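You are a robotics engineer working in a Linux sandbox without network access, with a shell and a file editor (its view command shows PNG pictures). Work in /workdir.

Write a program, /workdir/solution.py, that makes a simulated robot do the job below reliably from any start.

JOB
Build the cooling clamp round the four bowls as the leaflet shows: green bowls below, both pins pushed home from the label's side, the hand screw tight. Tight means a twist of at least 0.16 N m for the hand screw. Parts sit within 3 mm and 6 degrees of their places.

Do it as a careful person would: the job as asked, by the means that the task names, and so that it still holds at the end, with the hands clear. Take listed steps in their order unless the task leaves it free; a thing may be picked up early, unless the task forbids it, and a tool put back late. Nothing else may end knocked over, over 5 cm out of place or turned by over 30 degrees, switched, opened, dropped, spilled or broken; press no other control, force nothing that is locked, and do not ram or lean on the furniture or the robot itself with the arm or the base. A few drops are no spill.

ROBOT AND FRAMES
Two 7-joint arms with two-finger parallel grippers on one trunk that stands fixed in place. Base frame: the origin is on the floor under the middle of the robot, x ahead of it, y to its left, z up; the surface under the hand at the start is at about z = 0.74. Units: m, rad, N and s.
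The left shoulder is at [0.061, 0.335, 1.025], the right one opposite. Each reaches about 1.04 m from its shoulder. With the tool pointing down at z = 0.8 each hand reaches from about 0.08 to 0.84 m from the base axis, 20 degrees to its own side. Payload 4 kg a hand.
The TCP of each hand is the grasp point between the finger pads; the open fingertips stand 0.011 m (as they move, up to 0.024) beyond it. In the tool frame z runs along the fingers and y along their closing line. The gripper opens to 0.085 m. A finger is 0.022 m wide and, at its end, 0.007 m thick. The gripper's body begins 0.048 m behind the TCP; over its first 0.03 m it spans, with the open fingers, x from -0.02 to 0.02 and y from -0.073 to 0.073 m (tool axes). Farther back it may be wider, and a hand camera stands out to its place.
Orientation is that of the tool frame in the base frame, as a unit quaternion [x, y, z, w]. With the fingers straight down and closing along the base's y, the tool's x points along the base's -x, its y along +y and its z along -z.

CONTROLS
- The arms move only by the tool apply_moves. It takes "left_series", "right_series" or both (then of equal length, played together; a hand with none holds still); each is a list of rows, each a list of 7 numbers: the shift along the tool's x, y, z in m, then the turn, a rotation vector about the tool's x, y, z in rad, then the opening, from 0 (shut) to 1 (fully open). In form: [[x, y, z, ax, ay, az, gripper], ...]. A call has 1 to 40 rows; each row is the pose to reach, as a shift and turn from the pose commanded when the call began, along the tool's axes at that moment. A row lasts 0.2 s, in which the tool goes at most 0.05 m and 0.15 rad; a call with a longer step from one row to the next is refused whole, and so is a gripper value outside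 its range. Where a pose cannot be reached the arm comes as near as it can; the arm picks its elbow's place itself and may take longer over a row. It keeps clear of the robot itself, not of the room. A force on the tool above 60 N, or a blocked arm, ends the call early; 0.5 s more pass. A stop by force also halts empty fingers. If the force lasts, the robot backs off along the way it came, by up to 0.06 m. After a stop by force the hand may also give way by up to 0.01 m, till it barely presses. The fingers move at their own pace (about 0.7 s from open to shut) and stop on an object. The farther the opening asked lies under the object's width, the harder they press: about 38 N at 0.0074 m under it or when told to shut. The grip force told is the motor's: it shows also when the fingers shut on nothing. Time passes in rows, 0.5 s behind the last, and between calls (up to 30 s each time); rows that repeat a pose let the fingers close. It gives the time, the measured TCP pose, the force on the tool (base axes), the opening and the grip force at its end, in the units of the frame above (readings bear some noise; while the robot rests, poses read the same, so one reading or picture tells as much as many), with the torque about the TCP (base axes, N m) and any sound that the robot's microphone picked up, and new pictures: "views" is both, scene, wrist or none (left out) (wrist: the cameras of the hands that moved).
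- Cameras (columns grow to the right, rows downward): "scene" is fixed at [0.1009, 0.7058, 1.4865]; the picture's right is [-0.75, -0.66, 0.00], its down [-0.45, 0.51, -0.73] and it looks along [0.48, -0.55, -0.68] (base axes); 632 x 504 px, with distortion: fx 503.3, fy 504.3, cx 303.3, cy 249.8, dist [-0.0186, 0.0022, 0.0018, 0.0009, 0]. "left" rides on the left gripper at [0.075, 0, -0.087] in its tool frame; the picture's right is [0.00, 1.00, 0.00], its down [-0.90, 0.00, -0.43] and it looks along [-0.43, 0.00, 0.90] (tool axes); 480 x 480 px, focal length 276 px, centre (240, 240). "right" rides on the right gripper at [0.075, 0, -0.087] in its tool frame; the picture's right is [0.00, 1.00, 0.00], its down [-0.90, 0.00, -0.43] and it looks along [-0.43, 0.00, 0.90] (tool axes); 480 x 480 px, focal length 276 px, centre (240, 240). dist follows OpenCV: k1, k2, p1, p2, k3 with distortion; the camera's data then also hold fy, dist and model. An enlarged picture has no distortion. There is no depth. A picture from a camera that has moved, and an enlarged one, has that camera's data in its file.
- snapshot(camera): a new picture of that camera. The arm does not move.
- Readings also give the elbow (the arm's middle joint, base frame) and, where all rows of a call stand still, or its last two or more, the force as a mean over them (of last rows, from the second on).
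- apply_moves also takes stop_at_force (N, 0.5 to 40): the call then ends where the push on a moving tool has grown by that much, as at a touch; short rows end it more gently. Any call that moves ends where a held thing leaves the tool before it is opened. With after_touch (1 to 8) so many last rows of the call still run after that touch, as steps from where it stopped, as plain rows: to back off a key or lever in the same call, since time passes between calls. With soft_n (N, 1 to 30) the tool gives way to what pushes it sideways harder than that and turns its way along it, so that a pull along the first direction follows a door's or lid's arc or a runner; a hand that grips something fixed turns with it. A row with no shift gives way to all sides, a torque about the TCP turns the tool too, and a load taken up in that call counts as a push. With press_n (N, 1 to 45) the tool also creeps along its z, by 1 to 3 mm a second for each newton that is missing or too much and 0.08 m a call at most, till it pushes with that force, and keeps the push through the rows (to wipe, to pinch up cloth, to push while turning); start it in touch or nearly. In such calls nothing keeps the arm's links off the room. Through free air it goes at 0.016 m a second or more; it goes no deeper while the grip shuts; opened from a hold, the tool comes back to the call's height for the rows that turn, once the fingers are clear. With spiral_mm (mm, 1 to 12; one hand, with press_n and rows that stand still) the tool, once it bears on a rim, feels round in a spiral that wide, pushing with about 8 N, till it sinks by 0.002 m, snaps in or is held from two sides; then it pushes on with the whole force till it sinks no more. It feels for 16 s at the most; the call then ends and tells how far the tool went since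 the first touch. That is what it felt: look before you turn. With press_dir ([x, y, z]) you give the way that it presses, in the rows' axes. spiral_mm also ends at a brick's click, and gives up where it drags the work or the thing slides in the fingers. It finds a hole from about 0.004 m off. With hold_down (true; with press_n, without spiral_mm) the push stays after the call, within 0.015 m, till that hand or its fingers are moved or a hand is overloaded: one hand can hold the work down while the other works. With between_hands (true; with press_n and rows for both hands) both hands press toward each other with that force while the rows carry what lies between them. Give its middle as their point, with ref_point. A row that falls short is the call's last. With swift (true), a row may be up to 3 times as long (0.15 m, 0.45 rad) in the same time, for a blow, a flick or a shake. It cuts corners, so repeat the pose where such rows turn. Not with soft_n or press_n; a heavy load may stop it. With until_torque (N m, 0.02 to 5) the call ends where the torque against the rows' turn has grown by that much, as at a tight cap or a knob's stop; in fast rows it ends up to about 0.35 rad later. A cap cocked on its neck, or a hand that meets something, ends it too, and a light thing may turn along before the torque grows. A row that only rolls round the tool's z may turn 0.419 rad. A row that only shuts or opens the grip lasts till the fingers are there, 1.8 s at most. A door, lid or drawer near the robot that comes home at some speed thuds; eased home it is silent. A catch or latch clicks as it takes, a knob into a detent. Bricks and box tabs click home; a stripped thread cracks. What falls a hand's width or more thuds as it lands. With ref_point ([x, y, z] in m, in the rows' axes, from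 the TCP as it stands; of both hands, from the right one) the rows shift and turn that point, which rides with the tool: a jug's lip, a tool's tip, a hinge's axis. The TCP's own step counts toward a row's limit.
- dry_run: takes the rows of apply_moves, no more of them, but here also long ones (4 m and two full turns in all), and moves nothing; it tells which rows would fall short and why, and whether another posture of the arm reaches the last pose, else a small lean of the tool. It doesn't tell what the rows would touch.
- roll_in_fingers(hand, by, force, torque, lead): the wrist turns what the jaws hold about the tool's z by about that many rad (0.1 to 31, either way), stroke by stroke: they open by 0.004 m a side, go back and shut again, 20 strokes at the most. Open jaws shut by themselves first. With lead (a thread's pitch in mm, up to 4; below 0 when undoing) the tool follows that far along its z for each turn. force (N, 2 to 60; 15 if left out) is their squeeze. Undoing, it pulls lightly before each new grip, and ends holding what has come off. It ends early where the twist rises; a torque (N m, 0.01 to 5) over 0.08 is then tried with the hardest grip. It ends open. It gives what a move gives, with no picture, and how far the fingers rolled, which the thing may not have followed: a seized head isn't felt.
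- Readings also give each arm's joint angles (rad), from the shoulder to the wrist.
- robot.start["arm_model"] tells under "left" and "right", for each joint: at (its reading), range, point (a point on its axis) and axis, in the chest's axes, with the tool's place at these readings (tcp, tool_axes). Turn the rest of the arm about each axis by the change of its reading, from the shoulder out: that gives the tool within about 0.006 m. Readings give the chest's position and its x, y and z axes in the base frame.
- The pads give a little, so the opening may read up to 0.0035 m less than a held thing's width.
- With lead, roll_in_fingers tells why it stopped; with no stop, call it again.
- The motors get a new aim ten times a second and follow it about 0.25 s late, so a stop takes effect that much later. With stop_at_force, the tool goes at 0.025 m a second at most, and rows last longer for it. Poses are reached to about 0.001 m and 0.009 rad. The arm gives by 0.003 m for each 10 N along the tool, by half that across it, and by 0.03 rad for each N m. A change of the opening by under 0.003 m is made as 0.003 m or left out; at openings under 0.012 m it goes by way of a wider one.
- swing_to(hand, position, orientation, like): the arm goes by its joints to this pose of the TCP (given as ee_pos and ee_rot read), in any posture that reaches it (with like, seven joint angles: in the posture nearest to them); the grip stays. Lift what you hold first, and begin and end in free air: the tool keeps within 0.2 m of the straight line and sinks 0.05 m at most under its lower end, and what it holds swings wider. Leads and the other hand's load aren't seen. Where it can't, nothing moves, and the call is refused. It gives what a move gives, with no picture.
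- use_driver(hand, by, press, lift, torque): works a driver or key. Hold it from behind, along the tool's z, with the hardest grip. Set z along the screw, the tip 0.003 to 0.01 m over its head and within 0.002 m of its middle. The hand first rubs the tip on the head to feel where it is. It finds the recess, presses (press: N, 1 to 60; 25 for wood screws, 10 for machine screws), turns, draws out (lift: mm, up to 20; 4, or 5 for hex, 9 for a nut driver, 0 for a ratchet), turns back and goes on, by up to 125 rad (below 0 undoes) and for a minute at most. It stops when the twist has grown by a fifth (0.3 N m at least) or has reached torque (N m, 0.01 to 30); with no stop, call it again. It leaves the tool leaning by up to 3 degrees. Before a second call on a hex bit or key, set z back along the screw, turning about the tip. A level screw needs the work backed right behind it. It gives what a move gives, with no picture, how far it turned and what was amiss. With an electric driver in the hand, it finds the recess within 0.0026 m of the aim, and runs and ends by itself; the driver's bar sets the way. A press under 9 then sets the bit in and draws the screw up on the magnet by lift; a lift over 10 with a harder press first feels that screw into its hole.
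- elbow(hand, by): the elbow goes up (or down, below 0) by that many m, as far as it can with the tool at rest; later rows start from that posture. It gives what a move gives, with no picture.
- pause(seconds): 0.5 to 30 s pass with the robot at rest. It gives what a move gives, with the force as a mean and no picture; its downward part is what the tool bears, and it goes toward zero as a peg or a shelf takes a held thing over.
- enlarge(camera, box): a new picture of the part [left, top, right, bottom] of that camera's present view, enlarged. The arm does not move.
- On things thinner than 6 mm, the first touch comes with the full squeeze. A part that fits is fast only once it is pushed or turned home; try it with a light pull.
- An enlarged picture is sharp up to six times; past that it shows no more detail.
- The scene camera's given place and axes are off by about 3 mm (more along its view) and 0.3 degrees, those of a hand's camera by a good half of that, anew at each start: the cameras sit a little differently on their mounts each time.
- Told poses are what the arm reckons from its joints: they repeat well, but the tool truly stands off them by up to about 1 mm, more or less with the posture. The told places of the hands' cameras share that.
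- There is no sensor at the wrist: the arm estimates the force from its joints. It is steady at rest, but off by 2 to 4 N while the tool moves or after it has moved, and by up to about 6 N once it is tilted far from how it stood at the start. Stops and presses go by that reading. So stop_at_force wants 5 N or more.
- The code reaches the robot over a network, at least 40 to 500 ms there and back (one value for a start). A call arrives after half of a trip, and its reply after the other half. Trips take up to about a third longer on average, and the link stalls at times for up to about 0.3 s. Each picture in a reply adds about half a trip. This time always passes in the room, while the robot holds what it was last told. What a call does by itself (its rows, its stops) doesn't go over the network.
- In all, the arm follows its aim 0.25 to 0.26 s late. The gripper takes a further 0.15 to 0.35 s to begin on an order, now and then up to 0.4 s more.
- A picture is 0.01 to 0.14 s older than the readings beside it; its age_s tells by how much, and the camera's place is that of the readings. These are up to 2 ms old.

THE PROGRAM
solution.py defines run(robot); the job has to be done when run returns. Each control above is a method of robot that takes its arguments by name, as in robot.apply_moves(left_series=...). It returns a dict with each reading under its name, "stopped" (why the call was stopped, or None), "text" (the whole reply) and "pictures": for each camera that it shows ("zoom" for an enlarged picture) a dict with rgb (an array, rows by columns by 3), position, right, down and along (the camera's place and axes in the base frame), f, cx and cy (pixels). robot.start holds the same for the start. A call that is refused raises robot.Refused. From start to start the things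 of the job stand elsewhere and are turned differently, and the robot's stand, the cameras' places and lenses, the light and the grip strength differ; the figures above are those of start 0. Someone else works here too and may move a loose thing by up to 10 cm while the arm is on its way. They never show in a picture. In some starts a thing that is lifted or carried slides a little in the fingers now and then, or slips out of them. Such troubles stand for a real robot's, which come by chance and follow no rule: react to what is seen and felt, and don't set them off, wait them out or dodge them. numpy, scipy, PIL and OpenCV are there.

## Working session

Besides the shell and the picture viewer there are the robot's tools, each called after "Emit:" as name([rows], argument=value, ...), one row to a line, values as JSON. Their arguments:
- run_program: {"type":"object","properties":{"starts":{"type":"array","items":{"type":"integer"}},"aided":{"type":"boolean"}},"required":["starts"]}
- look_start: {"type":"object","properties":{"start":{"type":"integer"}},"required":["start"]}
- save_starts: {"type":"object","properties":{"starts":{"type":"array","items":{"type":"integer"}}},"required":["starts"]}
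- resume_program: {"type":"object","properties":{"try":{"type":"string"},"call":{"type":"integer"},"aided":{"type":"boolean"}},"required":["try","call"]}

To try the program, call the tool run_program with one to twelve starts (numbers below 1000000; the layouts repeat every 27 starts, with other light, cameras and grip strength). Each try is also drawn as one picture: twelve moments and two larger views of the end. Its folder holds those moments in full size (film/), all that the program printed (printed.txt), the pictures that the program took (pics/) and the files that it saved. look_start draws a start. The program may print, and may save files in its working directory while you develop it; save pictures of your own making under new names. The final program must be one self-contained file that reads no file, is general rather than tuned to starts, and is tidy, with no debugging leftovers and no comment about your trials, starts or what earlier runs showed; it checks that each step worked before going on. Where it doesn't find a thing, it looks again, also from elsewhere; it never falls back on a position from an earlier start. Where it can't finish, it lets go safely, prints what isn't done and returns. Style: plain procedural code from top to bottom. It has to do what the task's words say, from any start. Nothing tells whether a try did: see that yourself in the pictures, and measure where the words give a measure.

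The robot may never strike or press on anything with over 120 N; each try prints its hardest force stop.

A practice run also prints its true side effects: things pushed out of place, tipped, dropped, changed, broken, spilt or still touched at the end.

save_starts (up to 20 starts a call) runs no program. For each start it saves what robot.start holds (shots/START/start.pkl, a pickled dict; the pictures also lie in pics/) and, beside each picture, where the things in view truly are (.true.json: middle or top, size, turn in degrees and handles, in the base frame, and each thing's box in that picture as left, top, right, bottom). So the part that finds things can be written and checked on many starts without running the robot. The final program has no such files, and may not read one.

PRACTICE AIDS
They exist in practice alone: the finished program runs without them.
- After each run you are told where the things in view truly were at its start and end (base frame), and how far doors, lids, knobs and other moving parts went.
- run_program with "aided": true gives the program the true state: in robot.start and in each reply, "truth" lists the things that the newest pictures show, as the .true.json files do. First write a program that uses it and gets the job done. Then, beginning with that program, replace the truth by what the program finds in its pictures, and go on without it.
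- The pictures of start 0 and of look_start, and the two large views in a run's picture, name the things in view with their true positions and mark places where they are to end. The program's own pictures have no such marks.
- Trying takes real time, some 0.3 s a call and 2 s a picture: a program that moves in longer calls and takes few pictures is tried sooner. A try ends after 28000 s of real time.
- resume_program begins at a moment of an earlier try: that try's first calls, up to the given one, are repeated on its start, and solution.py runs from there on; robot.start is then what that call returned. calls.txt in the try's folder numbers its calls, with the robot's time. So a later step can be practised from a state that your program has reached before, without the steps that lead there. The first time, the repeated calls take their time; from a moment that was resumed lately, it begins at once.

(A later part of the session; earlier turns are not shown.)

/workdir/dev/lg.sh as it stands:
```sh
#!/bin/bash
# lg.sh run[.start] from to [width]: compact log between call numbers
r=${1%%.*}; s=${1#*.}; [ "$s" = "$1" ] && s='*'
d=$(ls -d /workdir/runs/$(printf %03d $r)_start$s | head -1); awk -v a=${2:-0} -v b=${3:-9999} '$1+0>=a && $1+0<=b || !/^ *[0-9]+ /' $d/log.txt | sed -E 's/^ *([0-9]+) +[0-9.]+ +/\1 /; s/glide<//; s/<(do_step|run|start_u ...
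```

Emit:
run_program(starts=[111,112,113,116,117,118,119,108,109,110,114,115], aided=true)

```text
start 111: the program ran to its end; ended at 1261 s after 562 calls; force stops 0; side effects: none; picture: runs/028_start111/film.png
truly, at the start (base frame, m): guide rod middle [0.735, 0.005, 0.789], turned -90.0 degrees; guide rod middle [0.735, -0.05, 0.789], turned -90.0 degrees; guide rod middle [0.735, -0.105, 0.789], turned -90.0 degrees; guide rod middle [0.735, -0.16, 0.789], turned -90.0 degrees; green foil bowl middle [0.783, 0.595, 0.769], turned -38.0 degrees; green foil bowl middle [0.538, 0.397, 0.769], turned -90.0 degrees; gold foil bowl middle [0.702, 0.397, 0.769], turned -90.0 degrees; gold foil bowl middle [0.538, 0.559, 0.769], turned -90.0 degrees; wooden former middle [0.625, -0.07, 0.78], turned -90.0 degrees; yoke bar middle [0.71, 0.18, 0.759], turned -90.0 degrees; locking pin middle [0.519, -0.005, 0.767], turned -90.0 degrees; locking pin middle [0.519, -0.07, 0.767], turned -90.0 degrees; hand screw middle [0.505, -0.15, 0.777], turned 90.0 degrees; clamp base middle [0.545, 0.18, 0.815], turned -90.0 degrees; clamp parts board middle [0.62, 0.18, 0.759], turned -90.0 degrees
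truly, at the end (base frame, m): guide rod middle [0.599, 0.133, 0.799], turned -81.0 degrees; guide rod middle [0.599, 0.236, 0.799], turned -31.0 degrees; guide rod middle [0.496, 0.236, 0.799], turned -90.0 degrees; guide rod middle [0.496, 0.133, 0.799], turned -90.0 degrees; green foil bowl middle [0.548, 0.186, 0.783], turned -25.0 degrees; green foil bowl middle [0.548, 0.186, 0.779], turned -29.0 degrees; gold foil bowl middle [0.548, 0.186, 0.787], turned -51.0 degrees; gold foil bowl middle [0.548, 0.185, 0.791], turned -48.0 degrees; wooden former middle [0.548, 0.186, 0.806], turned -90.0 degrees; yoke bar middle [0.547, 0.185, 0.851], turned -90.0 degrees; locking pin middle [0.547, 0.083, 0.862], turned -90.0 degrees; locking pin middle [0.546, 0.287, 0.862], turned -90.0 degrees; hand screw middle [0.547, 0.185, 0.857], turned 122.0 degrees
Trying again: it does not show how the gold bowl sits in the fingers.
Trying again: it does not show how the gold bowl sits in the fingers.
Trying again: it does not show how the gold bowl sits in the fingers.
The clamp is built and the hand screw is tight.

start 112: the program ran to its end; ended at 1098 s after 515 calls; force stops 0; side effects: none; picture: runs/028_start112/film.png
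truly, at the start (base frame, m): guide rod middle [0.735, -0.045, 0.789], turned -90.0 degrees; guide rod middle [0.735, -0.1, 0.789], turned -90.0 degrees; guide rod middle [0.735, -0.155, 0.789], turned -90.0 degrees; guide rod middle [0.735, -0.21, 0.789], turned -90.0 degrees; green foil bowl middle [0.777, 0.557, 0.769], turned 39.0 degrees; green foil bowl middle [0.538, 0.347, 0.769], turned -90.0 degrees; gold foil bowl middle [0.702, 0.347, 0.769], turned -90.0 degrees; gold foil bowl middle [0.559, 0.598, 0.765], turned 73.0 degrees; wooden former middle [0.625, -0.12, 0.78], turned -90.0 degrees; yoke bar middle [0.71, 0.13, 0.759], turned -90.0 degrees; locking pin middle [0.519, -0.055, 0.767], turned -90.0 degrees; locking pin middle [0.519, -0.12, 0.767], turned -90.0 degrees; hand screw middle [0.505, -0.2, 0.777], turned 90.0 degrees; clamp base middle [0.545, 0.13, 0.815], turned -90.0 degrees; clamp parts board middle [0.62, 0.13, 0.759], turned -90.0 degrees
truly, at the end (base frame, m): guide rod middle [0.597, 0.083, 0.799], turned -80.0 degrees; guide rod middle [0.597, 0.186, 0.799], turned -100.0 degrees; guide rod middle [0.495, 0.186, 0.799], turned -90.0 degrees; guide rod middle [0.494, 0.083, 0.799], turned -91.0 degrees; green foil bowl middle [0.546, 0.136, 0.783], turned 37.0 degrees; green foil bowl middle [0.546, 0.136, 0.779], turned -25.0 degrees; gold foil bowl middle [0.547, 0.135, 0.787], turned -49.0 degrees; gold foil bowl middle [0.546, 0.135, 0.791], turned 103.0 degrees; wooden former middle [0.546, 0.135, 0.806], turned -90.0 degrees; yoke bar middle [0.546, 0.135, 0.851], turned -90.0 degrees; locking pin middle [0.544, 0.032, 0.862], turned -91.0 degrees; locking pin middle [0.544, 0.236, 0.862], turned -89.0 degrees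; hand screw middle [0.546, 0.135, 0.857], turned 122.0 degrees
The clamp is built and the hand screw is tight.

start 113: the program ran to its end; ended at 1132 s after 490 calls; force stops 0; side effects: none; picture: runs/028_start113/film.png
truly, at the start (base frame, m): guide rod middle [0.735, -0.095, 0.789], turned -90.0 degrees; guide rod middle [0.735, -0.15, 0.789], turned -90.0 degrees; guide rod middle [0.735, -0.205, 0.789], turned -90.0 degrees; guide rod middle [0.735, -0.26, 0.789], turned -90.0 degrees; green foil bowl middle [0.735, 0.455, 0.769], turned 4.0 degrees; green foil bowl middle [0.493, 0.313, 0.769], turned 0.0 degrees; gold foil bowl middle [0.702, 0.297, 0.769], turned -90.0 degrees; gold foil bowl middle [0.541, 0.498, 0.769], turned -50.0 degrees; wooden former middle [0.625, -0.17, 0.78], turned -90.0 degrees; yoke bar middle [0.71, 0.08, 0.759], turned -90.0 degrees; locking pin middle [0.519, -0.105, 0.767], turned -90.0 degrees; locking pin middle [0.519, -0.17, 0.767], turned -90.0 degrees; hand screw middle [0.505, -0.25, 0.777], turned 90.0 degrees; clamp base middle [0.545, 0.08, 0.815], turned -90.0 degrees; clamp parts board middle [0.62, 0.08, 0.759], turned -90.0 degrees
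truly, at the end (base frame, m): guide rod middle [0.597, 0.029, 0.799], turned -70.0 degrees; guide rod middle [0.596, 0.132, 0.799], turned -100.0 degrees; guide rod middle [0.494, 0.132, 0.799], turned -90.0 degrees; guide rod middle [0.494, 0.029, 0.799], turned -90.0 degrees; green foil bowl middle [0.544, 0.081, 0.784], turned -2.0 degrees; green foil bowl middle [0.543, 0.08, 0.779], turned 75.0 degrees; gold foil bowl middle [0.543, 0.08, 0.789], turned -41.0 degrees; gold foil bowl middle [0.543, 0.08, 0.794], turned 8.0 degrees; wooden former middle [0.543, 0.079, 0.809], turned -88.0 degrees; yoke bar middle [0.545, 0.081, 0.852], turned -90.0 degrees; locking pin middle [0.545, -0.021, 0.862], turned -90.0 degrees; locking pin middle [0.544, 0.183, 0.862], turned -89.0 degrees; hand screw middle [0.545, 0.081, 0.858], turned 121.0 degrees
The clamp is built and the hand screw is tight.

start 116: the program ran to its end; ended at 1066 s after 513 calls; force stops 0; side effects: none; picture: runs/028_start116/film.png
truly, at the start (base frame, m): guide rod middle [0.735, 0.005, 0.789], turned -90.0 degrees; guide rod middle [0.735, -0.05, 0.789], turned -90.0 degrees; guide rod middle [0.735, -0.105, 0.789], turned -90.0 degrees; guide rod middle [0.735, -0.16, 0.789], turned -90.0 degrees; green foil bowl middle [0.748, 0.569, 0.769], turned -25.0 degrees; green foil bowl middle [0.446, 0.404, 0.767], turned -92.0 degrees; gold foil bowl middle [0.702, 0.397, 0.769], turned -90.0 degrees; gold foil bowl middle [0.522, 0.586, 0.769], turned -58.0 degrees; wooden former middle [0.625, -0.07, 0.78], turned -90.0 degrees; yoke bar middle [0.716, 0.146, 0.759], turned -78.0 degrees; locking pin middle [0.519, -0.005, 0.767], turned -90.0 degrees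; locking pin middle [0.519, -0.07, 0.767], turned -90.0 degrees; hand screw middle [0.505, -0.15, 0.777], turned 90.0 degrees; clamp base middle [0.545, 0.18, 0.815], turned -90.0 degrees; clamp parts board middle [0.62, 0.18, 0.759], turned -90.0 degrees; cooling clamp leaflet middle [0.89, 0.18, 0.873], turned -90.0 degrees
truly, at the end (base frame, m): guide rod middle [0.597, 0.134, 0.799], turned -81.0 degrees; guide rod middle [0.598, 0.237, 0.799], turned -40.0 degrees; guide rod middle [0.495, 0.238, 0.799], turned -91.0 degrees; guide rod middle [0.494, 0.135, 0.799], turned -91.0 degrees; green foil bowl middle [0.546, 0.185, 0.779], turned 123.0 degrees; gold foil bowl middle [0.546, 0.186, 0.787], turned -55.0 degrees; gold foil bowl middle [0.546, 0.185, 0.791], turned -22.0 degrees; wooden former middle [0.546, 0.185, 0.806], turned -90.0 degrees; yoke bar middle [0.546, 0.186, 0.851], turned -90.0 degrees; locking pin middle [0.544, 0.084, 0.862], turned -91.0 degrees; locking pin middle [0.546, 0.288, 0.862], turned -92.0 degrees; hand screw middle [0.546, 0.186, 0.857], turned 71.0 degrees; relay middle [0.555, 0.925, 0.762], turned -90.0 degrees
The pin is not quite in its place.
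The clamp is built and the hand screw is tight.

start 117: the program ran to its end; ended at 1010 s after 519 calls; force stops 0; side effects: none; picture: runs/028_start117/film.png
truly, at the start (base frame, m): guide rod middle [0.735, -0.095, 0.789], turned -90.0 degrees; guide rod middle [0.735, -0.15, 0.789], turned -90.0 degrees; guide rod middle [0.735, -0.205, 0.789], turned -90.0 degrees; guide rod middle [0.735, -0.26, 0.789], turned -90.0 degrees; green foil bowl middle [0.731, 0.506, 0.769], turned 168.0 degrees; green foil bowl middle [0.538, 0.297, 0.769], turned -90.0 degrees; gold foil bowl middle [0.702, 0.297, 0.769], turned -90.0 degrees; gold foil bowl middle [0.46, 0.484, 0.769], turned 17.0 degrees; wooden former middle [0.625, -0.17, 0.78], turned -90.0 degrees; yoke bar middle [0.71, 0.08, 0.759], turned -90.0 degrees; locking pin middle [0.519, -0.105, 0.767], turned -90.0 degrees; locking pin middle [0.519, -0.17, 0.767], turned -90.0 degrees; hand screw middle [0.505, -0.25, 0.777], turned 90.0 degrees; clamp base middle [0.545, 0.08, 0.815], turned -90.0 degrees; clamp parts board middle [0.62, 0.08, 0.759], turned -90.0 degrees
truly, at the end (base frame, m): guide rod middle [0.598, 0.032, 0.799], turned -79.0 degrees; guide rod middle [0.598, 0.135, 0.799], turned -100.0 degrees; guide rod middle [0.495, 0.135, 0.799], turned -92.0 degrees; guide rod middle [0.495, 0.032, 0.799], turned -90.0 degrees; green foil bowl middle [0.547, 0.083, 0.783], turned -170.0 degrees; green foil bowl middle [0.547, 0.083, 0.779], turned -105.0 degrees; gold foil bowl middle [0.547, 0.083, 0.787], turned -17.0 degrees; gold foil bowl middle [0.547, 0.084, 0.791], turned 74.0 degrees; wooden former middle [0.547, 0.084, 0.806], turned -88.0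 degrees; yoke bar middle [0.546, 0.084, 0.851], turned -90.0 degrees; locking pin middle [0.546, -0.018, 0.862], turned -90.0 degrees; locking pin middle [0.545, 0.186, 0.862], turned -90.0 degrees; hand screw middle [0.546, 0.084, 0.857], turned 121.0 degrees
Trying again: the gold bowl is no longer where it was.
The clamp is built and the hand screw is tight.

start 118: the program ran to its end; ended at 1129 s after 517 calls; force stops 0; side effects: none; picture: runs/028_start118/film.png
truly, at the start (base frame, m): guide rod middle [0.735, -0.095, 0.789], turned -90.0 degrees; guide rod middle [0.735, -0.15, 0.789], turned -90.0 degrees; guide rod middle [0.735, -0.205, 0.789], turned -90.0 degrees; guide rod middle [0.735, -0.26, 0.789], turned -90.0 degrees; green foil bowl middle [0.703, 0.507, 0.769], turned 91.0 degrees; green foil bowl middle [0.538, 0.297, 0.769], turned -90.0 degrees; gold foil bowl middle [0.702, 0.297, 0.769], turned -90.0 degrees; gold foil bowl middle [0.49, 0.537, 0.768], turned -157.0 degrees; wooden former middle [0.625, -0.17, 0.78], turned -90.0 degrees; yoke bar middle [0.71, 0.08, 0.759], turned -90.0 degrees; locking pin middle [0.519, -0.105, 0.767], turned -90.0 degrees; locking pin middle [0.519, -0.17, 0.767], turned -90.0 degrees; hand screw middle [0.505, -0.25, 0.777], turned 90.0 degrees; clamp base middle [0.545, 0.08, 0.815], turned -90.0 degrees; clamp parts board middle [0.62, 0.08, 0.759], turned -90.0 degrees
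truly, at the end (base frame, m): guide rod middle [0.599, 0.032, 0.799], turned -69.0 degrees; guide rod middle [0.597, 0.135, 0.799], turned -100.0 degrees; guide rod middle [0.494, 0.133, 0.799], turned -90.0 degrees; guide rod middle [0.496, 0.03, 0.799], turned -103.0 degrees; green foil bowl middle [0.547, 0.082, 0.783], turned 78.0 degrees; green foil bowl middle [0.547, 0.082, 0.779], turned -15.0 degrees; gold foil bowl middle [0.547, 0.082, 0.787], turned -39.0 degrees; gold foil bowl middle [0.547, 0.082, 0.791], turned -106.0 degrees; wooden former middle [0.547, 0.081, 0.807], turned -86.0 degrees; yoke bar middle [0.547, 0.083, 0.851], turned -89.0 degrees; locking pin middle [0.547, -0.019, 0.862], turned -89.0 degrees; locking pin middle [0.544, 0.185, 0.862], turned -89.0 degrees; hand screw middle [0.547, 0.083, 0.857], turned 122.0 degrees
The clamp is built and the hand screw is tight.

start 119: the program ran to its end; ended at 1304 s after 559 calls; force stops 0; side effects: none; picture: runs/028_start119/film.png
truly, at the start (base frame, m): guide rod middle [0.735, -0.095, 0.789], turned -90.0 degrees; guide rod middle [0.735, -0.15, 0.789], turned -90.0 degrees; guide rod middle [0.735, -0.205, 0.789], turned -90.0 degrees; guide rod middle [0.735, -0.26, 0.789], turned -90.0 degrees; green foil bowl middle [0.759, 0.473, 0.769], turned -134.0 degrees; green foil bowl middle [0.538, 0.297, 0.769], turned -90.0 degrees; gold foil bowl middle [0.702, 0.297, 0.769], turned -90.0 degrees; gold foil bowl middle [0.538, 0.514, 0.769], turned 127.0 degrees; wooden former middle [0.625, -0.17, 0.78], turned -90.0 degrees; yoke bar middle [0.71, 0.08, 0.759], turned -90.0 degrees; locking pin middle [0.519, -0.105, 0.767], turned -90.0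 degrees; locking pin middle [0.519, -0.17, 0.767], turned -90.0 degrees; hand screw middle [0.505, -0.25, 0.777], turned 90.0 degrees; clamp base middle [0.545, 0.08, 0.815], turned -90.0 degrees; clamp parts board middle [0.62, 0.08, 0.759], turned -90.0 degrees
truly, at the end (base frame, m): guide rod middle [0.597, 0.031, 0.799], turned -69.0 degrees; guide rod middle [0.596, 0.134, 0.799], turned -99.0 degrees; guide rod middle [0.494, 0.133, 0.799], turned -76.0 degrees; guide rod middle [0.494, 0.03, 0.799], turned -90.0 degrees; green foil bowl middle [0.546, 0.081, 0.783], turned -137.0 degrees; green foil bowl middle [0.546, 0.081, 0.779], turned -22.0 degrees; gold foil bowl middle [0.546, 0.082, 0.787], turned -45.0 degrees; gold foil bowl middle [0.547, 0.082, 0.791], turned -165.0 degrees; wooden former middle [0.546, 0.081, 0.806], turned -89.0 degrees; yoke bar middle [0.546, 0.082, 0.851], turned -89.0 degrees; locking pin middle [0.545, -0.02, 0.862], turned -89.0 degrees; locking pin middle [0.544, 0.184, 0.862], turned -89.0 degrees; hand screw middle [0.546, 0.082, 0.857], turned 121.0 degrees
Trying again: it does not show how the green bowl sits in the fingers.
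Trying again: it does not show how the green bowl sits in the fingers.
Trying again: it does not show how the green bowl sits in the fingers.
The clamp is built and the hand screw is tight.

start 108: the program ran to its end; ended at 1594 s after 736 calls; force stops 0; side effects: none; picture: runs/028_start108/film.png
truly, at the start (base frame, m): guide rod middle [0.735, -0.145, 0.789], turned -90.0 degrees; guide rod middle [0.735, -0.2, 0.789], turned -90.0 degrees; guide rod middle [0.735, -0.255, 0.789], turned -90.0 degrees; guide rod middle [0.735, -0.31, 0.789], turned -90.0 degrees; green foil bowl middle [0.733, 0.433, 0.769], turned -118.0 degrees; green foil bowl middle [0.486, 0.25, 0.769], turned 102.0 degrees; gold foil bowl middle [0.702, 0.247, 0.769], turned -90.0 degrees; gold foil bowl middle [0.504, 0.447, 0.769], turned 123.0 degrees; wooden former middle [0.625, -0.22, 0.78], turned -90.0 degrees; yoke bar middle [0.71, 0.03, 0.759], turned -90.0 degrees; locking pin middle [0.519, -0.155, 0.767], turned -90.0 degrees; locking pin middle [0.519, -0.22, 0.767], turned -90.0 degrees; hand screw middle [0.505, -0.3, 0.777], turned 90.0 degrees; clamp base middle [0.545, 0.03, 0.815], turned -90.0 degrees; clamp parts board middle [0.62, 0.03, 0.759], turned -90.0 degrees
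truly, at the end (base frame, m): guide rod middle [0.592, -0.013, 0.8], turned -80.0 degrees; guide rod middle [0.588, 0.091, 0.8], turned -95.0 degrees; guide rod middle [0.485, 0.087, 0.799], turned -85.0 degrees; guide rod middle [0.488, -0.016, 0.799], turned -78.0 degrees; green foil bowl middle [0.541, 0.037, 0.783], turned -70.0 degrees; green foil bowl middle [0.54, 0.037, 0.779], turned 77.0 degrees; gold foil bowl middle [0.541, 0.037, 0.787], turned -40.0 degrees; gold foil bowl middle [0.542, 0.037, 0.791], turned -162.0 degrees; wooden former middle [0.541, 0.035, 0.806], turned -84.0 degrees; yoke bar middle [0.538, 0.037, 0.851], turned -88.0 degrees; locking pin middle [0.54, -0.065, 0.862], turned -88.0 degrees; locking pin middle [0.492, 0.135, 0.796], turned -88.0 degrees; hand screw middle [0.505, -0.3, 0.777], turned 90.0 degrees
Trying again: the pin does not show at its place.
Trying again: no hand gets at the pin.
Trying again: no hand gets at the pin.
Trying again: the pin is no longer where it was.
Trying again: no hand gets at the pin.
Trying again: the fingers did not get hold of the pin.
Trying again: no hand gets at the pin.
Trying again: no hand gets at the pin.
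Trying again: no hand gets at the pin.
Trying again: no hand gets at the pin.
Trying again: no hand gets at the pin.
Trying again: no hand gets at the pin.
Not done: pin 2, hand screw, tightening the hand screw.

start 109: the program ran to its end; ended at 1157 s after 563 calls; force stops 0; side effects: none; picture: runs/028_start109/film.png
truly, at the start (base frame, m): guide rod middle [0.735, -0.095, 0.789], turned -90.0 degrees; guide rod middle [0.735, -0.15, 0.789], turned -90.0 degrees; guide rod middle [0.735, -0.205, 0.789], turned -90.0 degrees; guide rod middle [0.735, -0.26, 0.789], turned -90.0 degrees; green foil bowl middle [0.751, 0.526, 0.769], turned -129.0 degrees; green foil bowl middle [0.538, 0.297, 0.769], turned -90.0 degrees; gold foil bowl middle [0.702, 0.297, 0.769], turned -90.0 degrees; gold foil bowl middle [0.447, 0.507, 0.767], turned 31.0 degrees; wooden former middle [0.625, -0.17, 0.78], turned -90.0 degrees; yoke bar middle [0.71, 0.08, 0.759], turned -90.0 degrees; locking pin middle [0.519, -0.105, 0.767], turned -90.0 degrees; locking pin middle [0.519, -0.17, 0.767], turned -90.0 degrees; hand screw middle [0.505, -0.25, 0.777], turned 90.0 degrees; clamp base middle [0.545, 0.08, 0.815], turned -90.0 degrees; clamp parts board middle [0.62, 0.08, 0.759], turned -90.0 degrees
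truly, at the end (base frame, m): guide rod middle [0.599, 0.036, 0.799], turned -81.0 degrees; guide rod middle [0.6, 0.139, 0.799], turned -100.0 degrees; guide rod middle [0.497, 0.14, 0.799], turned -91.0 degrees; guide rod middle [0.496, 0.037, 0.799], turned -91.0 degrees; green foil bowl middle [0.549, 0.089, 0.783], turned -117.0 degrees; green foil bowl middle [0.549, 0.089, 0.779], turned -29.0 degrees; gold foil bowl middle [0.549, 0.089, 0.788], turned -50.0 degrees; gold foil bowl middle [0.549, 0.089, 0.792], turned -47.0 degrees; wooden former middle [0.548, 0.09, 0.807], turned -92.0 degrees; yoke bar middle [0.548, 0.089, 0.851], turned -90.0 degrees; locking pin middle [0.546, -0.014, 0.862], turned -91.0 degrees; locking pin middle [0.548, 0.19, 0.862], turned -91.0 degrees; hand screw middle [0.548, 0.089, 0.857], turned 121.0 degrees; relay middle [0.555, 0.825, 0.762], turned -90.0 degrees
The pin is not quite in its place.
The pin is not quite in its place.
The clamp is built and the hand screw is tight.

start 110: the program ran to its end; ended at 1065 s after 530 calls; force stops 0; side effects: none; picture: runs/028_start110/film.png
truly, at the start (base frame, m): guide rod middle [0.735, -0.095, 0.789], turned -90.0 degrees; guide rod middle [0.735, -0.15, 0.789], turned -90.0 degrees; guide rod middle [0.735, -0.205, 0.789], turned -90.0 degrees; guide rod middle [0.735, -0.26, 0.789], turned -90.0 degrees; green foil bowl middle [0.779, 0.5, 0.769], turned -121.0 degrees; green foil bowl middle [0.538, 0.297, 0.769], turned -90.0 degrees; gold foil bowl middle [0.702, 0.297, 0.769], turned -90.0 degrees; gold foil bowl middle [0.513, 0.48, 0.769], turned 173.0 degrees; wooden former middle [0.625, -0.17, 0.78], turned -90.0 degrees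; yoke bar middle [0.71, 0.08, 0.759], turned -90.0 degrees; locking pin middle [0.519, -0.105, 0.767], turned -90.0 degrees; locking pin middle [0.519, -0.17, 0.767], turned -90.0 degrees; hand screw middle [0.505, -0.25, 0.777], turned 90.0 degrees; clamp base middle [0.545, 0.08, 0.815], turned -90.0 degrees; clamp parts board middle [0.62, 0.08, 0.759], turned -90.0 degrees
truly, at the end (base frame, m): guide rod middle [0.599, 0.033, 0.799], turned -80.0 degrees; guide rod middle [0.598, 0.136, 0.799], turned -99.0 degrees; guide rod middle [0.495, 0.135, 0.799], turned -89.0 degrees; guide rod middle [0.496, 0.032, 0.799], turned -89.0 degrees; green foil bowl middle [0.547, 0.084, 0.783], turned -110.0 degrees; green foil bowl middle [0.547, 0.084, 0.779], turned -25.0 degrees; gold foil bowl middle [0.547, 0.085, 0.787], turned -48.0 degrees; gold foil bowl middle [0.546, 0.085, 0.791], turned -135.0 degrees; wooden former middle [0.547, 0.084, 0.806], turned -90.0 degrees; yoke bar middle [0.547, 0.083, 0.851], turned -89.0 degrees; locking pin middle [0.547, -0.018, 0.862], turned -89.0 degrees; locking pin middle [0.545, 0.186, 0.862], turned -90.0 degrees; hand screw middle [0.547, 0.083, 0.857], turned 122.0 degrees
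Trying again: the gold bowl is no longer where it was.
The clamp is built and the hand screw is tight.

start 114: the program ran to its end; ended at 740 s after 447 calls; force stops 0; side effects: none; picture: runs/028_start114/film.png
truly, at the start (base frame, m): guide rod middle [0.735, -0.095, 0.789], turned -90.0 degrees; guide rod middle [0.735, -0.15, 0.789], turned -90.0 degrees; guide rod middle [0.735, -0.205, 0.789], turned -90.0 degrees; guide rod middle [0.735, -0.26, 0.789], turned -90.0 degrees; green foil bowl middle [0.748, 0.467, 0.769], turned 151.0 degrees; green foil bowl middle [0.538, 0.297, 0.769], turned -90.0 degrees; gold foil bowl middle [0.702, 0.297, 0.769], turned -90.0 degrees; gold foil bowl middle [0.456, 0.462, 0.769], turned 76.0 degrees; wooden former middle [0.625, -0.17, 0.78], turned -90.0 degrees; yoke bar middle [0.71, 0.08, 0.759], turned -90.0 degrees; locking pin middle [0.519, -0.105, 0.767], turned -90.0 degrees; locking pin middle [0.519, -0.17, 0.767], turned -90.0 degrees; hand screw middle [0.505, -0.25, 0.777], turned 90.0 degrees; clamp base middle [0.545, 0.08, 0.815], turned -90.0 degrees; clamp parts board middle [0.62, 0.08, 0.759], turned -90.0 degrees
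truly, at the end (base frame, m): guide rod middle [0.596, 0.132, 0.799], turned -99.0 degrees; guide rod middle [0.493, 0.132, 0.799], turned -90.0 degrees; guide rod middle [0.493, 0.029, 0.799], turned -91.0 degrees; green foil bowl middle [0.545, 0.078, 0.783], turned 162.0 degrees; green foil bowl middle [0.545, 0.078, 0.779], turned -109.0 degrees; gold foil bowl middle [0.545, 0.078, 0.787], turned -47.0 degrees; gold foil bowl middle [0.545, 0.079, 0.791], turned 134.0 degrees; wooden former middle [0.544, 0.079, 0.806], turned -90.0 degrees; yoke bar middle [0.752, 0.169, 0.759], turned -90.0 degrees; locking pin middle [0.519, -0.105, 0.767], turned -90.0 degrees; locking pin middle [0.519, -0.17, 0.767], turned -90.0 degrees; hand screw middle [0.505, -0.25, 0.777], turned 90.0 degrees
Trying again: the yoke is no longer where it was.
Trying again: no hand gets at the yoke.
Trying again: no hand gets at the yoke.
Trying again: no hand gets at the yoke.
Trying again: no hand gets at the yoke.
Trying again: no hand gets at the yoke.
Trying again: no hand gets at the yoke.
Trying again: no hand gets at the yoke.
Trying again: no hand gets at the yoke.
Trying again: no hand gets at the yoke.
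Trying again: no hand gets at the yoke.
Trying again: no hand gets at the yoke.
Not done: yoke, pin 1, pin 2, hand screw, tightening the hand screw.

start 115: the program ran to its end; ended at 1283 s after 521 calls; force stops 0; side effects: none; picture: runs/028_start115/film.png
truly, at the start (base frame, m): guide rod middle [0.735, -0.095, 0.789], turned -90.0 degrees; guide rod middle [0.735, -0.15, 0.789], turned -90.0 degrees; guide rod middle [0.735, -0.205, 0.789], turned -90.0 degrees; guide rod middle [0.735, -0.26, 0.789], turned -90.0 degrees; green foil bowl middle [0.748, 0.527, 0.769], turned -12.0 degrees; green foil bowl middle [0.538, 0.297, 0.769], turned -90.0 degrees; gold foil bowl middle [0.702, 0.297, 0.769], turned -90.0 degrees; gold foil bowl middle [0.509, 0.497, 0.769], turned -127.0 degrees; wooden former middle [0.625, -0.17, 0.78], turned -90.0 degrees; yoke bar middle [0.71, 0.08, 0.759], turned -90.0 degrees; locking pin middle [0.519, -0.105, 0.767], turned -90.0 degrees; locking pin middle [0.519, -0.17, 0.767], turned -90.0 degrees; hand screw middle [0.505, -0.25, 0.777], turned 90.0 degrees; clamp base middle [0.545, 0.08, 0.815], turned -90.0 degrees; clamp parts board middle [0.62, 0.08, 0.759], turned -90.0 degrees
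truly, at the end (base frame, m): guide rod middle [0.598, 0.03, 0.799], turned -79.0 degrees; guide rod middle [0.597, 0.134, 0.799], turned -99.0 degrees; guide rod middle [0.494, 0.133, 0.799], turned -90.0 degrees; guide rod middle [0.495, 0.03, 0.799], turned -90.0 degrees; green foil bowl middle [0.546, 0.081, 0.783], turned 6.0 degrees; green foil bowl middle [0.546, 0.081, 0.779], turned -27.0 degrees; gold foil bowl middle [0.546, 0.082, 0.788], turned -42.0 degrees; gold foil bowl middle [0.546, 0.082, 0.792], turned -77.0 degrees; wooden former middle [0.546, 0.081, 0.807], turned -88.0 degrees; yoke bar middle [0.546, 0.081, 0.851], turned -89.0 degrees; locking pin middle [0.546, -0.02, 0.862], turned -89.0 degrees; locking pin middle [0.544, 0.184, 0.862], turned -90.0 degrees; hand screw middle [0.546, 0.081, 0.857], turned 122.0 degrees
The clamp is built and the hand screw is tight.
```

```bash
cd /workdir; cat dev/l.sh; grep -n "=====" runs/028_start108/log.txt | tail -12; awk '/===== pin 1/,/===== result pin 1/' runs/028_start108/log.txt | grep -v fit_load | cut -c1-220 | head -80
```

```text
#!/bin/bash
# l.sh RUN.START from to [width]: log without travel and base fits
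dev/lg.sh $1 $2 $3 400 | grep -v "travel<\|travel \|fit base" | sed -E 's/<build_in//; s/!! .*stopped in row ([0-9]+)[^:]*: (.{0,22}).*/STOP\1 \2/; s/<(put_[a-z]+|search)//; s/ +$//' | cut -c1-${4:-150}
257:206  391.0 ===== bowl 3
288:238  454.2 ===== result bowl 3 True
289:238  454.2 ===== bowl 4
321:272  523.8 ===== result bowl 4 True
322:272  523.8 ===== former
419:311  605.9 ===== result former True
420:311  605.9 ===== yoke
449:341  662.1 ===== result yoke True
450:341  662.1 ===== pin 1
511:398  780.1 ===== result pin 1 True
512:398  780.1 ===== pin 2
8981:735 1587.2 ===== result pin 2 False
341  662.1 ===== pin 1
342  667.6 L glide<travel<park 17 [519.2 411.1 1031.5] yaw 45 F [0.6 -2.2 1.0] gap 85.2/0 J[0.1 0.4 0.3 1.4 -0.1 1.3 2.7] 
343  671.1 R glide<travel<go_to_lookout 13 [565.1 -139.0 1050.7] yaw -90 F [0.7 0.5 -1.1] gap 84.8/0 J[0.1 0.6 -0.5 1.1 0.3 1.5 1.0] 
345  671.1    fit pin measure<search<build_in<run v [112] sup 0.86 moved [0.7 -0.7 0.3] 0.1deg tilt 89.8 err [-0.7 1.2 -1.4] truth [519 -155 767] y-90 t0
347  679.3 R glide<travel<fetch 23 [469.9 -108.6 890.1] yaw 0 F [1.3 1.9 -3.2] gap 27.2/0 J[0.2 0.5 -0.6 2.1 1.0 0.6 1.6] 
349  682.0 R glide<travel<fetch 6 [482.2 -154.5 862.1] yaw 0 F [1.0 1.3 -2.6] gap 27.2/0 J[0.2 0.5 -0.5 2.1 1.2 0.5 1.5] 
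350  682.0    fit pin measure<fetch<build_in<run v [114] sup 0.98 moved [0.7 -0.7 -0.5] 0.4deg tilt 90.2 err [-0.1 0.5 -1.8] truth [519 -155 767] y-90 t0
350  682.0    fit pin measure<fetch<build_in<run v [113, 114] sup 0.96 moved [-1.1 -0.3 1.3] 0.3deg tilt 89.9 err [-1.2 0.3 -0.6] truth [519 -155 767] y-90 t0
351  684.4 R glide<fetch<build_in 4 [464.6 -154.2 817.8] yaw 0 F [0.4 1.0 -3.1] gap 27.2/0  
352  685.7 R glide<settle<fetch 2 [466.4 -155.6 809.5] yaw 0 F [0.0 1.3 -2.3] gap 27.2/0  
353  686.9 R glide<settle<fetch 2 [467.5 -155.2 810.8] yaw 0 F [0.0 0.8 -3.0] gap 27.2/0  
354  689.9 R glide<fetch<build_in 10 [481.0 -154.8 781.2] yaw 0 F [0.6 -0.2 -2.5] gap 27.2/0  
355  691.9 R set_gap<fetch<build_in 4 [481.0 -154.8 781.4] yaw 0 F [0.6 -0.2 -2.3] gap 12.8/33  
356  694.2 R glide<lift<build_in 7 [481.0 -154.5 821.6] yaw 0 F [1.2 0.9 -2.1] gap 12.8/33  
358  697.8 R glide<travel<hover 11 [444.2 -71.5 879.9] yaw 0 F [0.2 1.3 -2.5] gap 12.8/34 J[0.4 0.5 -0.6 2.1 1.1 0.7 1.4] 
359  697.8    fit base fit_base<update_base<hover<put_pin v [115] sup 0.98 moved [-0.3 -0.4 0.3] 0.1deg tilt 0.0 err [-0.9 0.7 -0.1] truth [545 30 815] y-90 t0
360  699.7 R glide<measure_load<hover 2 [444.1 -71.5 879.7] yaw 0 F [0.2 1.4 -2.5] gap 12.8/34  
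362  705.2 L glide<travel<go_to_see 20 [529.8 68.7 1004.6] yaw -5 F [-1.3 0.8 1.5] gap 85.2/0 J[-0.3 0.8 -0.8 1.4 -0.3 1.2 3.1] 
363  705.2    fit base fit_base<look_from_side<measure_load<hover v [116] sup 0.97 moved [0.5 0.1 -0.5] 0.2deg tilt 0.0 err [-0.4 0.8 -0.6] truth [545 30 815] y-90 t0
366  714.1 L glide<travel<back_up_yoke 25 [539.5 19.9 938.4] yaw 119 F [-1.6 -0.8 1.2] gap 12.4/0 J[0.1 0.7 -0.3 1.5 -0.5 1.0 1.1] 
367  717.9 L glide<travel<back_up_yoke 14 [544.2 -3.1 904.5] yaw 180 F [-1.2 -0.1 2.1] gap 12.4/0 J[0.4 0.7 0.0 1.5 -0.7 0.9 0.1] 
368  721.5 L glide<lower<back_up_yoke 14 [544.5 -3.2 883.6] yaw 180 F [-3.1 0.5 9.0] gap 12.4/0  
369  724.4 L glide<back_up_yoke<put_pin 10 [593.9 -69.5 876.0] yaw 181 F [-2.0 -1.5 1.3] gap 12.4/0  
370  725.7 L glide<settle<back_up_yoke 2 [593.5 -70.0 864.8] yaw 180 F [-1.0 -1.4 1.6] gap 12.4/0  
371  726.9 L glide<settle<back_up_yoke 2 [594.2 -69.3 864.6] yaw 180 F [-0.9 -1.3 1.3] gap 12.4/0  
372  728.4 L glide<settle<back_up_yoke 3 [571.6 -69.6 864.0] yaw 180 F [-0.5 -0.6 1.5] gap 12.4/0  
373  729.8 R glide<settle<start_pin 2 [455.3 -72.0 877.9] yaw 0 F [1.2 0.7 -3.1] gap 12.8/34  
375  729.8    fit base fit_base<update_base<start_pin<put_pin v [120] sup 0.97 moved [-0.3 -0.1 -0.4] 0.0deg tilt 0.0 err [-1.2 0.6 -0.5] truth [545 30 815] y-90 t0
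376  732.3 R glide<settle<start_pin 2 [460.3 -71.7 875.8] yaw 0 F [0.9 1.0 -3.8] gap 12.8/34  
377  733.6 R glide<settle<start_pin 2 [460.1 -71.3 875.8] yaw 0 F [1.5 0.9 -4.3] gap 12.8/34  
378  736.5 L squeeze<start_pin<put_pin 10 [570.8 -69.5 864.2] yaw 180 F [9.5 -3.6 -1.2] gap 12.4/0  
378  736.5 R (both) [481.4 -71.2 876.8] F [-8.3 0.2 -0.6] gap 12.8
379  738.2 L squeeze<start_pin<put_pin 4 [571.4 -70.1 864.3] yaw 180 F [-1.0 -0.2 1.7] gap 12.4/0  
379  738.2 R (both) [481.2 -71.4 876.6] F [4.6 2.7 -4.1] gap 12.8
380  738.2    fit base fit_base<update_base<start_pin<put_pin v [121] sup 0.90 moved [-0.0 -0.0 0.5] 0.0deg tilt 0.0 err [-1.3 0.6 -0.0] truth [545 30 815] y-90 t0
382  742.2 L squeeze<drive_pin<put_pin 10 [570.8 -69.5 864.2] yaw 180 F [9.3 -3.6 -0.9] gap 12.4/0  
382  742.2 R (both) [496.4 -71.1 876.4] F [-8.1 -0.5 -1.0] gap 12.8
383  744.0 L squeeze<drive_pin<put_pin 4 [572.0 -70.1 863.9] yaw 180 F [-2.1 -1.6 1.9] gap 12.4/0  
383  744.0 R (both) [495.9 -71.3 876.3] F [6.8 2.1 -4.7] gap 12.8
384  746.5 R set_gap<let_go<put_pin 4 [495.9 -71.3 876.3] yaw 0 F [0.9 1.1 -3.5] gap 26.8/0  
385  748.4 R glide<let_go<put_pin 5 [492.3 -71.3 906.6] yaw 0 F [1.3 0.7 -2.6] gap 26.8/0  
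386  750.4 R glide<press_home<put_pin 6 [447.5 -71.7 905.0] yaw 0 F [0.1 0.0 -1.7] gap 0.0/27  
387  752.1 R glide<settle<press_home 4 [447.4 -72.1 881.0] yaw 0 F [0.4 1.7 -2.4] gap 0.0/27  
388  755.2 R glide<press_home<put_pin 13 [482.6 -71.2 880.3] yaw 0 F [1.3 0.6 -1.4] gap 0.0/27  !! ["stopped in row 12 (right hand): the force on the tool changed by as much as was asked; the commanded pose now lies on t
389  758.8 L squeeze<drive_pin<press_home 13 [572.1 -67.6 866.5] yaw 181 F [28.6 -8.8 -5.0] gap 12.0/0  
389  758.8 R (both) [495.2 -69.0 879.9] F [-36.3 -4.4 7.4] gap 0.0
390  761.5 L squeeze<drive_pin<press_home 9 [572.4 -70.6 863.6] yaw 180 F [-0.3 -0.4 1.8] gap 12.4/0  
390  761.5 R (both) [493.2 -70.9 879.4] F [0.9 0.4 -2.7] gap 0.0
391  763.8 R glide<press_home<put_pin 7 [483.0 -71.1 919.7] yaw 0 F [1.0 0.3 -3.1] gap 0.0/27  
392  766.5 L glide<leave_yoke<put_pin 9 [595.4 -70.8 913.1] yaw 180 F [0.0 -0.5 1.5] gap 12.4/0  
393  772.4 L glide<travel<park 25 [533.7 324.9 1011.4] yaw 69 F [0.6 -1.6 2.4] gap 12.4/0 J[-0.2 0.4 -0.2 1.4 0.0 1.3 1.9] 
394  774.7 L glide<travel<park 7 [519.9 410.0 1031.9] yaw 45 F [0.8 -0.5 0.7] gap 12.4/0 J[-0.4 0.4 -0.3 1.4 0.1 1.3 2.4] 
396  780.1 R glide<travel<go_to_see 15 [575.5 -111.2 940.8] yaw -45 F [0.8 1.2 -0.6] gap 85.2/0 J[-0.0 0.8 -0.7 1.1 0.3 1.4 1.8] 
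397  780.1    fit base fit_base<update_base<inspect<build_in v [123] sup 0.96 moved [-0.0 1.8 0.4] 0.4deg tilt 0.0 err [-2.3 1.3 0.4] truth [546 31 815] y-90 t0
398  780.1    fit pin measure<inspect<build_in<run v [124] sup 0.90 moved [-0.9 0.2 1.5] 0.7deg tilt 90.7 err [-1.1 1.5 2.1] truth [545 -71 862] y-90 t4
398  780.1 ===== result pin 1 True
```

```bash
cd /workdir; awk '/===== pin 2/,/Trying again: no hand/' runs/028_start108/log.txt | grep -v "fit_load\|measure<take_stock\|measure<survey" | cut -c1-200 | head -70
```

```text
398  780.1 ===== pin 2
399  784.9 R glide<travel<go_to_lookout 13 [442.9 -248.5 1051.4] yaw -90 F [0.7 1.1 -1.9] gap 85.2/0 J[-0.2 0.3 -0.6 1.6 0.1 1.3 1.2] 
401  784.9    fit pin measure<search<build_in<run v [126] sup 0.87 moved [0.4 -0.1 0.1] 0.2deg tilt 90.2 err [-0.8 1.5 -1.2] truth [519 -220 767] y-90 t0
403  792.5 R glide<travel<fetch 20 [503.7 -262.6 892.9] yaw 0 F [1.7 0.2 -1.7] gap 26.8/0 J[-0.4 0.5 -0.8 1.9 0.6 0.8 2.4] 
405  795.1 R glide<travel<fetch 6 [507.7 -218.6 862.9] yaw 0 F [1.1 1.1 -2.9] gap 26.8/0 J[-0.2 0.6 -0.7 1.9 0.7 0.8 2.3] 
406  795.1    fit pin measure<fetch<build_in<run v [128] sup 0.94 moved [-0.5 -0.8 0.2] 0.2deg tilt 90.3 err [-1.3 0.8 -0.9] truth [519 -220 767] y-90 t0
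406  795.1    fit pin measure<fetch<build_in<run v [127, 128] sup 0.94 moved [-0.4 0.0 0.8] 0.1deg tilt 90.3 err [-1.7 0.8 -0.1] truth [519 -220 767] y-90 t0
407  797.5 R glide<fetch<build_in 4 [479.8 -219.1 825.1] yaw 0 F [2.4 0.1 -2.2] gap 26.8/0  
408  798.9 R glide<settle<fetch 2 [480.8 -218.9 816.8] yaw 0 F [1.3 0.1 -2.1] gap 26.8/0  
409  800.2 R glide<settle<fetch 2 [481.6 -219.9 817.2] yaw 0 F [1.4 0.7 -1.3] gap 26.8/0  
410  803.0 R glide<fetch<build_in 10 [484.9 -219.3 785.3] yaw 0 F [1.2 -0.3 0.0] gap 26.8/0  
411  805.1 R set_gap<fetch<build_in 4 [484.9 -219.3 785.3] yaw 0 F [1.3 -0.3 0.2] gap 12.8/33  
412  807.4 R glide<lift<build_in 7 [484.7 -219.3 825.5] yaw 0 F [1.1 -0.3 -0.9] gap 12.8/34  
414  813.2 R glide<travel<hover 22 [447.1 133.6 885.4] yaw 1 F [0.5 0.4 -1.2] gap 12.8/34 J[0.6 0.9 -0.6 1.2 0.7 1.2 1.8] 
415  813.2    fit base fit_base<update_base<hover<put_pin v [129] sup 0.98 moved [1.1 -0.2 -0.1] 0.0deg tilt 0.0 err [-1.2 1.1 0.3] truth [546 31 815] y-90 t0
416  815.1 R glide<measure_load<hover 2 [447.0 133.6 885.5] yaw 1 F [0.5 0.4 -1.2] gap 12.8/34  
418  822.4 L glide<travel<go_to_see 25 [493.0 300.3 1033.9] yaw 155 F [-0.4 -0.2 1.6] gap 85.2/0 J[-0.2 0.4 0.0 1.5 -0.4 1.5 0.8] 
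419  825.7 L glide<travel<go_to_see 12 [482.4 252.5 1035.8] yaw 203 F [-0.6 0.2 1.0] gap 85.2/0 J[-0.1 0.4 0.1 1.5 -0.6 1.5 0.0] 
420  825.7    fit base fit_base<look_from_side<measure_load<hover v [130] sup 0.84 moved [0.6 -3.1 -0.9] 0.2deg tilt 0.0 err [-0.6 -2.0 -0.6] truth [546 31 815] y-90 t0
423  833.2 L glide<travel<back_up_yoke 13 [545.1 68.2 905.4] yaw 181 F [-1.7 -0.4 2.4] gap 13.2/0 J[0.2 0.6 0.0 1.6 -0.7 0.9 0.2] 
424  836.9 L glide<lower<back_up_yoke 14 [544.7 70.4 883.6] yaw 180 F [-1.1 0.9 7.0] gap 12.8/0  
425  839.8 L glide<back_up_yoke<put_pin 10 [593.2 135.8 876.9] yaw 181 F [-0.7 -0.7 2.2] gap 13.2/0  
426  841.2 L glide<settle<back_up_yoke 3 [592.8 136.1 864.8] yaw 181 F [-1.0 -0.3 1.7] gap 13.2/0  
427  842.7 L glide<settle<back_up_yoke 3 [571.7 135.7 865.1] yaw 181 F [-0.1 0.1 0.5] gap 13.2/0  
428  844.0 R glide<settle<start_pin 2 [456.6 132.7 883.7] yaw 1 F [1.1 1.1 -2.8] gap 12.8/34  
429  845.4 R glide<settle<start_pin 2 [454.8 133.2 882.5] yaw 1 F [1.4 0.8 -2.6] gap 12.8/34  
431  845.4    fit base fit_base<update_base<start_pin<put_pin v [134] sup 0.96 moved [-0.5 -0.1 0.2] 0.0deg tilt 0.0 err [-1.6 1.0 0.4] truth [546 31 815] y-90 t0
432  847.9 R glide<settle<start_pin 2 [461.3 133.3 881.7] yaw 1 F [0.2 0.2 -1.7] gap 12.8/34  
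433  849.2 R glide<settle<start_pin 2 [460.9 132.7 883.0] yaw 1 F [0.7 0.5 -1.9] gap 12.8/33  
434  852.1 L squeeze<start_pin<put_pin 10 [570.8 136.1 865.4] yaw 181 F [14.2 -2.3 -3.4] gap 13.2/0  
434  852.1 R (both) [470.7 134.6 877.3] F [-20.4 -4.2 -2.9] gap 12.8
435  853.8 L squeeze<start_pin<put_pin 4 [571.8 136.2 864.9] yaw 181 F [1.5 0.1 1.9] gap 12.8/0  
435  853.8 R (both) [471.7 134.2 878.6] F [-10.3 -1.0 -4.6] gap 12.8
436  853.8    fit base fit_base<update_base<start_pin<put_pin v [135] sup 0.99 moved [0.7 0.5 0.2] 0.2deg tilt 0.0 err [-0.9 0.4 0.6] truth [546 32 815] y-90 t0
438  858.6 L squeeze<drive_pin<put_pin 14 [572.2 137.2 865.9] yaw 181 F [15.0 -2.2 -2.0] gap 13.2/0  
438  858.6 R (both) [501.5 137.3 878.9] F [-15.2 1.4 -5.7] gap 6.0
439  860.2 L squeeze<drive_pin<put_pin 4 [572.5 136.1 865.0] yaw 181 F [0.2 0.6 1.6] gap 13.2/0  
439  860.2 R (both) [501.3 135.0 880.9] F [-6.5 1.1 -4.4] gap 6.0
440  862.7 R set_gap<let_go<put_pin 4 [500.7 135.2 881.2] yaw 1 F [0.1 0.1 -2.1] gap 20.0/0  
441  864.5 R glide<let_go<put_pin 5 [506.3 133.5 913.4] yaw 1 F [-0.1 0.6 -1.7] gap 20.0/0  
442  866.8 R glide<press_home<put_pin 7 [447.5 134.0 906.1] yaw 0 F [0.7 0.8 -2.7] gap 0.0/27  
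443  868.5 R glide<settle<press_home 4 [448.1 133.1 881.0] yaw 0 F [1.3 0.9 -2.6] gap 0.0/27  
444  869.7 R glide<settle<press_home 2 [447.4 134.2 881.2] yaw 0 F [1.3 0.8 -2.5] gap 0.0/27  
445  873.1 R glide<press_home<put_pin 13 [494.7 133.8 881.6] yaw 0 F [1.0 1.4 -1.5] gap 0.0/27  
446  876.1 L squeeze<drive_pin<press_home 10 [560.6 138.6 865.1] yaw 181 F [20.9 -1.2 -2.2] gap 13.2/0  
446  876.1 R (both) [508.7 136.2 882.2] F [-9.8 -1.5 0.0] gap 0.0
447  878.8 L squeeze<drive_pin<press_home 9 [571.3 136.0 864.6] yaw 181 F [-2.1 0.0 1.9] gap 13.2/0  
447  878.8 R (both) [493.3 134.8 882.8] F [1.5 0.3 -2.2] gap 0.0
448  881.0 R glide<press_home<put_pin 7 [483.3 134.4 922.0] yaw 0 F [2.2 1.2 -2.2] gap 0.0/27  
449  883.5 L glide<leave_yoke<put_pin 8 [595.0 135.6 915.0] yaw 181 F [-0.6 -1.2 0.6] gap 13.2/0  
450  889.4 L glide<travel<park 25 [534.1 363.1 1011.2] yaw 69 F [0.5 -0.1 0.7] gap 13.2/0 J[-0.3 0.4 -0.2 1.4 0.0 1.3 2.0] 
451  891.6 L glide<travel<park 7 [519.6 412.8 1031.5] yaw 45 F [-0.5 -1.2 1.1] gap 13.2/0 J[-0.4 0.4 -0.3 1.4 0.1 1.3 2.4] 
453  898.0 R glide<travel<go_to_see 20 [550.1 79.9 942.0] yaw -75 F [-1.2 1.0 -2.1] gap 85.2/0 J[0.4 0.9 -0.5 1.0 0.2 1.3 1.1] 
454  898.0    fit base fit_base<update_base<inspect<build_in v [137] sup 0.67 moved [-8.7 6.0 -0.8] 1.7deg tilt 0.0 err [-1.6 1.5 -0.2] truth [538 37 815] y-88 t0
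455  898.0    fit pin measure<inspect<build_in<run v [138] sup 0.06 moved [0.1 -1.2 0.0] 2.3deg tilt 90.0 err [40.9 4.9 65.9] truth [492 135 796] y-88 t90
455  898.0    fit pin measure<inspect<build_in<run v [138] sup 0.16 moved [-0.7 -1.3 0.0] 3.7deg tilt 90.1 err [32.2 2.9 65.9] truth [492 135 796] y-88 t90
455  898.0    fit pin measure<inspect<build_in<run v [138] sup 0.18 moved [-2.5 -2.4 -0.2] 3.9deg tilt 90.0 err [22.3 1.4 65.6] truth [492 135 796] y-88 t90
455  898.0    fit pin measure<inspect<build_in<run v [138] sup 0.09 moved [0.1 -4.4 0.1] 1.0deg tilt 90.0 err [16.9 -0.1 65.9] truth [492 135 796] y-88 t90
455  898.0    fit pin measure<inspect<build_in<run v [138] sup 0.32 moved [1.5 -1.9 0.2] 3.4deg tilt 90.0 err [10.4 1.5 66.0] truth [492 135 796] y-88 t90
455  898.0 PRINT Trying again: the pin does not show at its place.
456  904.4 R glide<travel<park 21 [519.9 -341.7 1032.1] yaw -45 F [1.0 1.0 -1.7] gap 85.2/0 J[-0.5 0.5 -0.7 1.4 0.3 1.4 2.1] 
457  909.4 L glide<travel<go_to_lookout 15 [437.1 139.2 1052.5] yaw 90 F [-0.5 0.8 1.0] gap 84.8/0 J[0.2 0.3 -0.3 1.5 0.1 1.4 1.0] 
461  917.1 L glide<travel<go_to_see 11 [526.6 -4.9 966.1] yaw 45 F [-0.4 0.1 1.2] gap 84.8/0 J[0.4 0.7 -0.4 1.1 0.3 1.3 1.5] 
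464  923.0 L glide<travel<go_to_see 16 [489.2 -5.6 973.6] yaw -15 F [-0.9 -0.9 0.7] gap 84.8/0 J[0.3 0.5 -0.7 1.5 0.6 1.0 2.3] 
465  923.0 PRINT Trying again: no hand gets at the pin.
```

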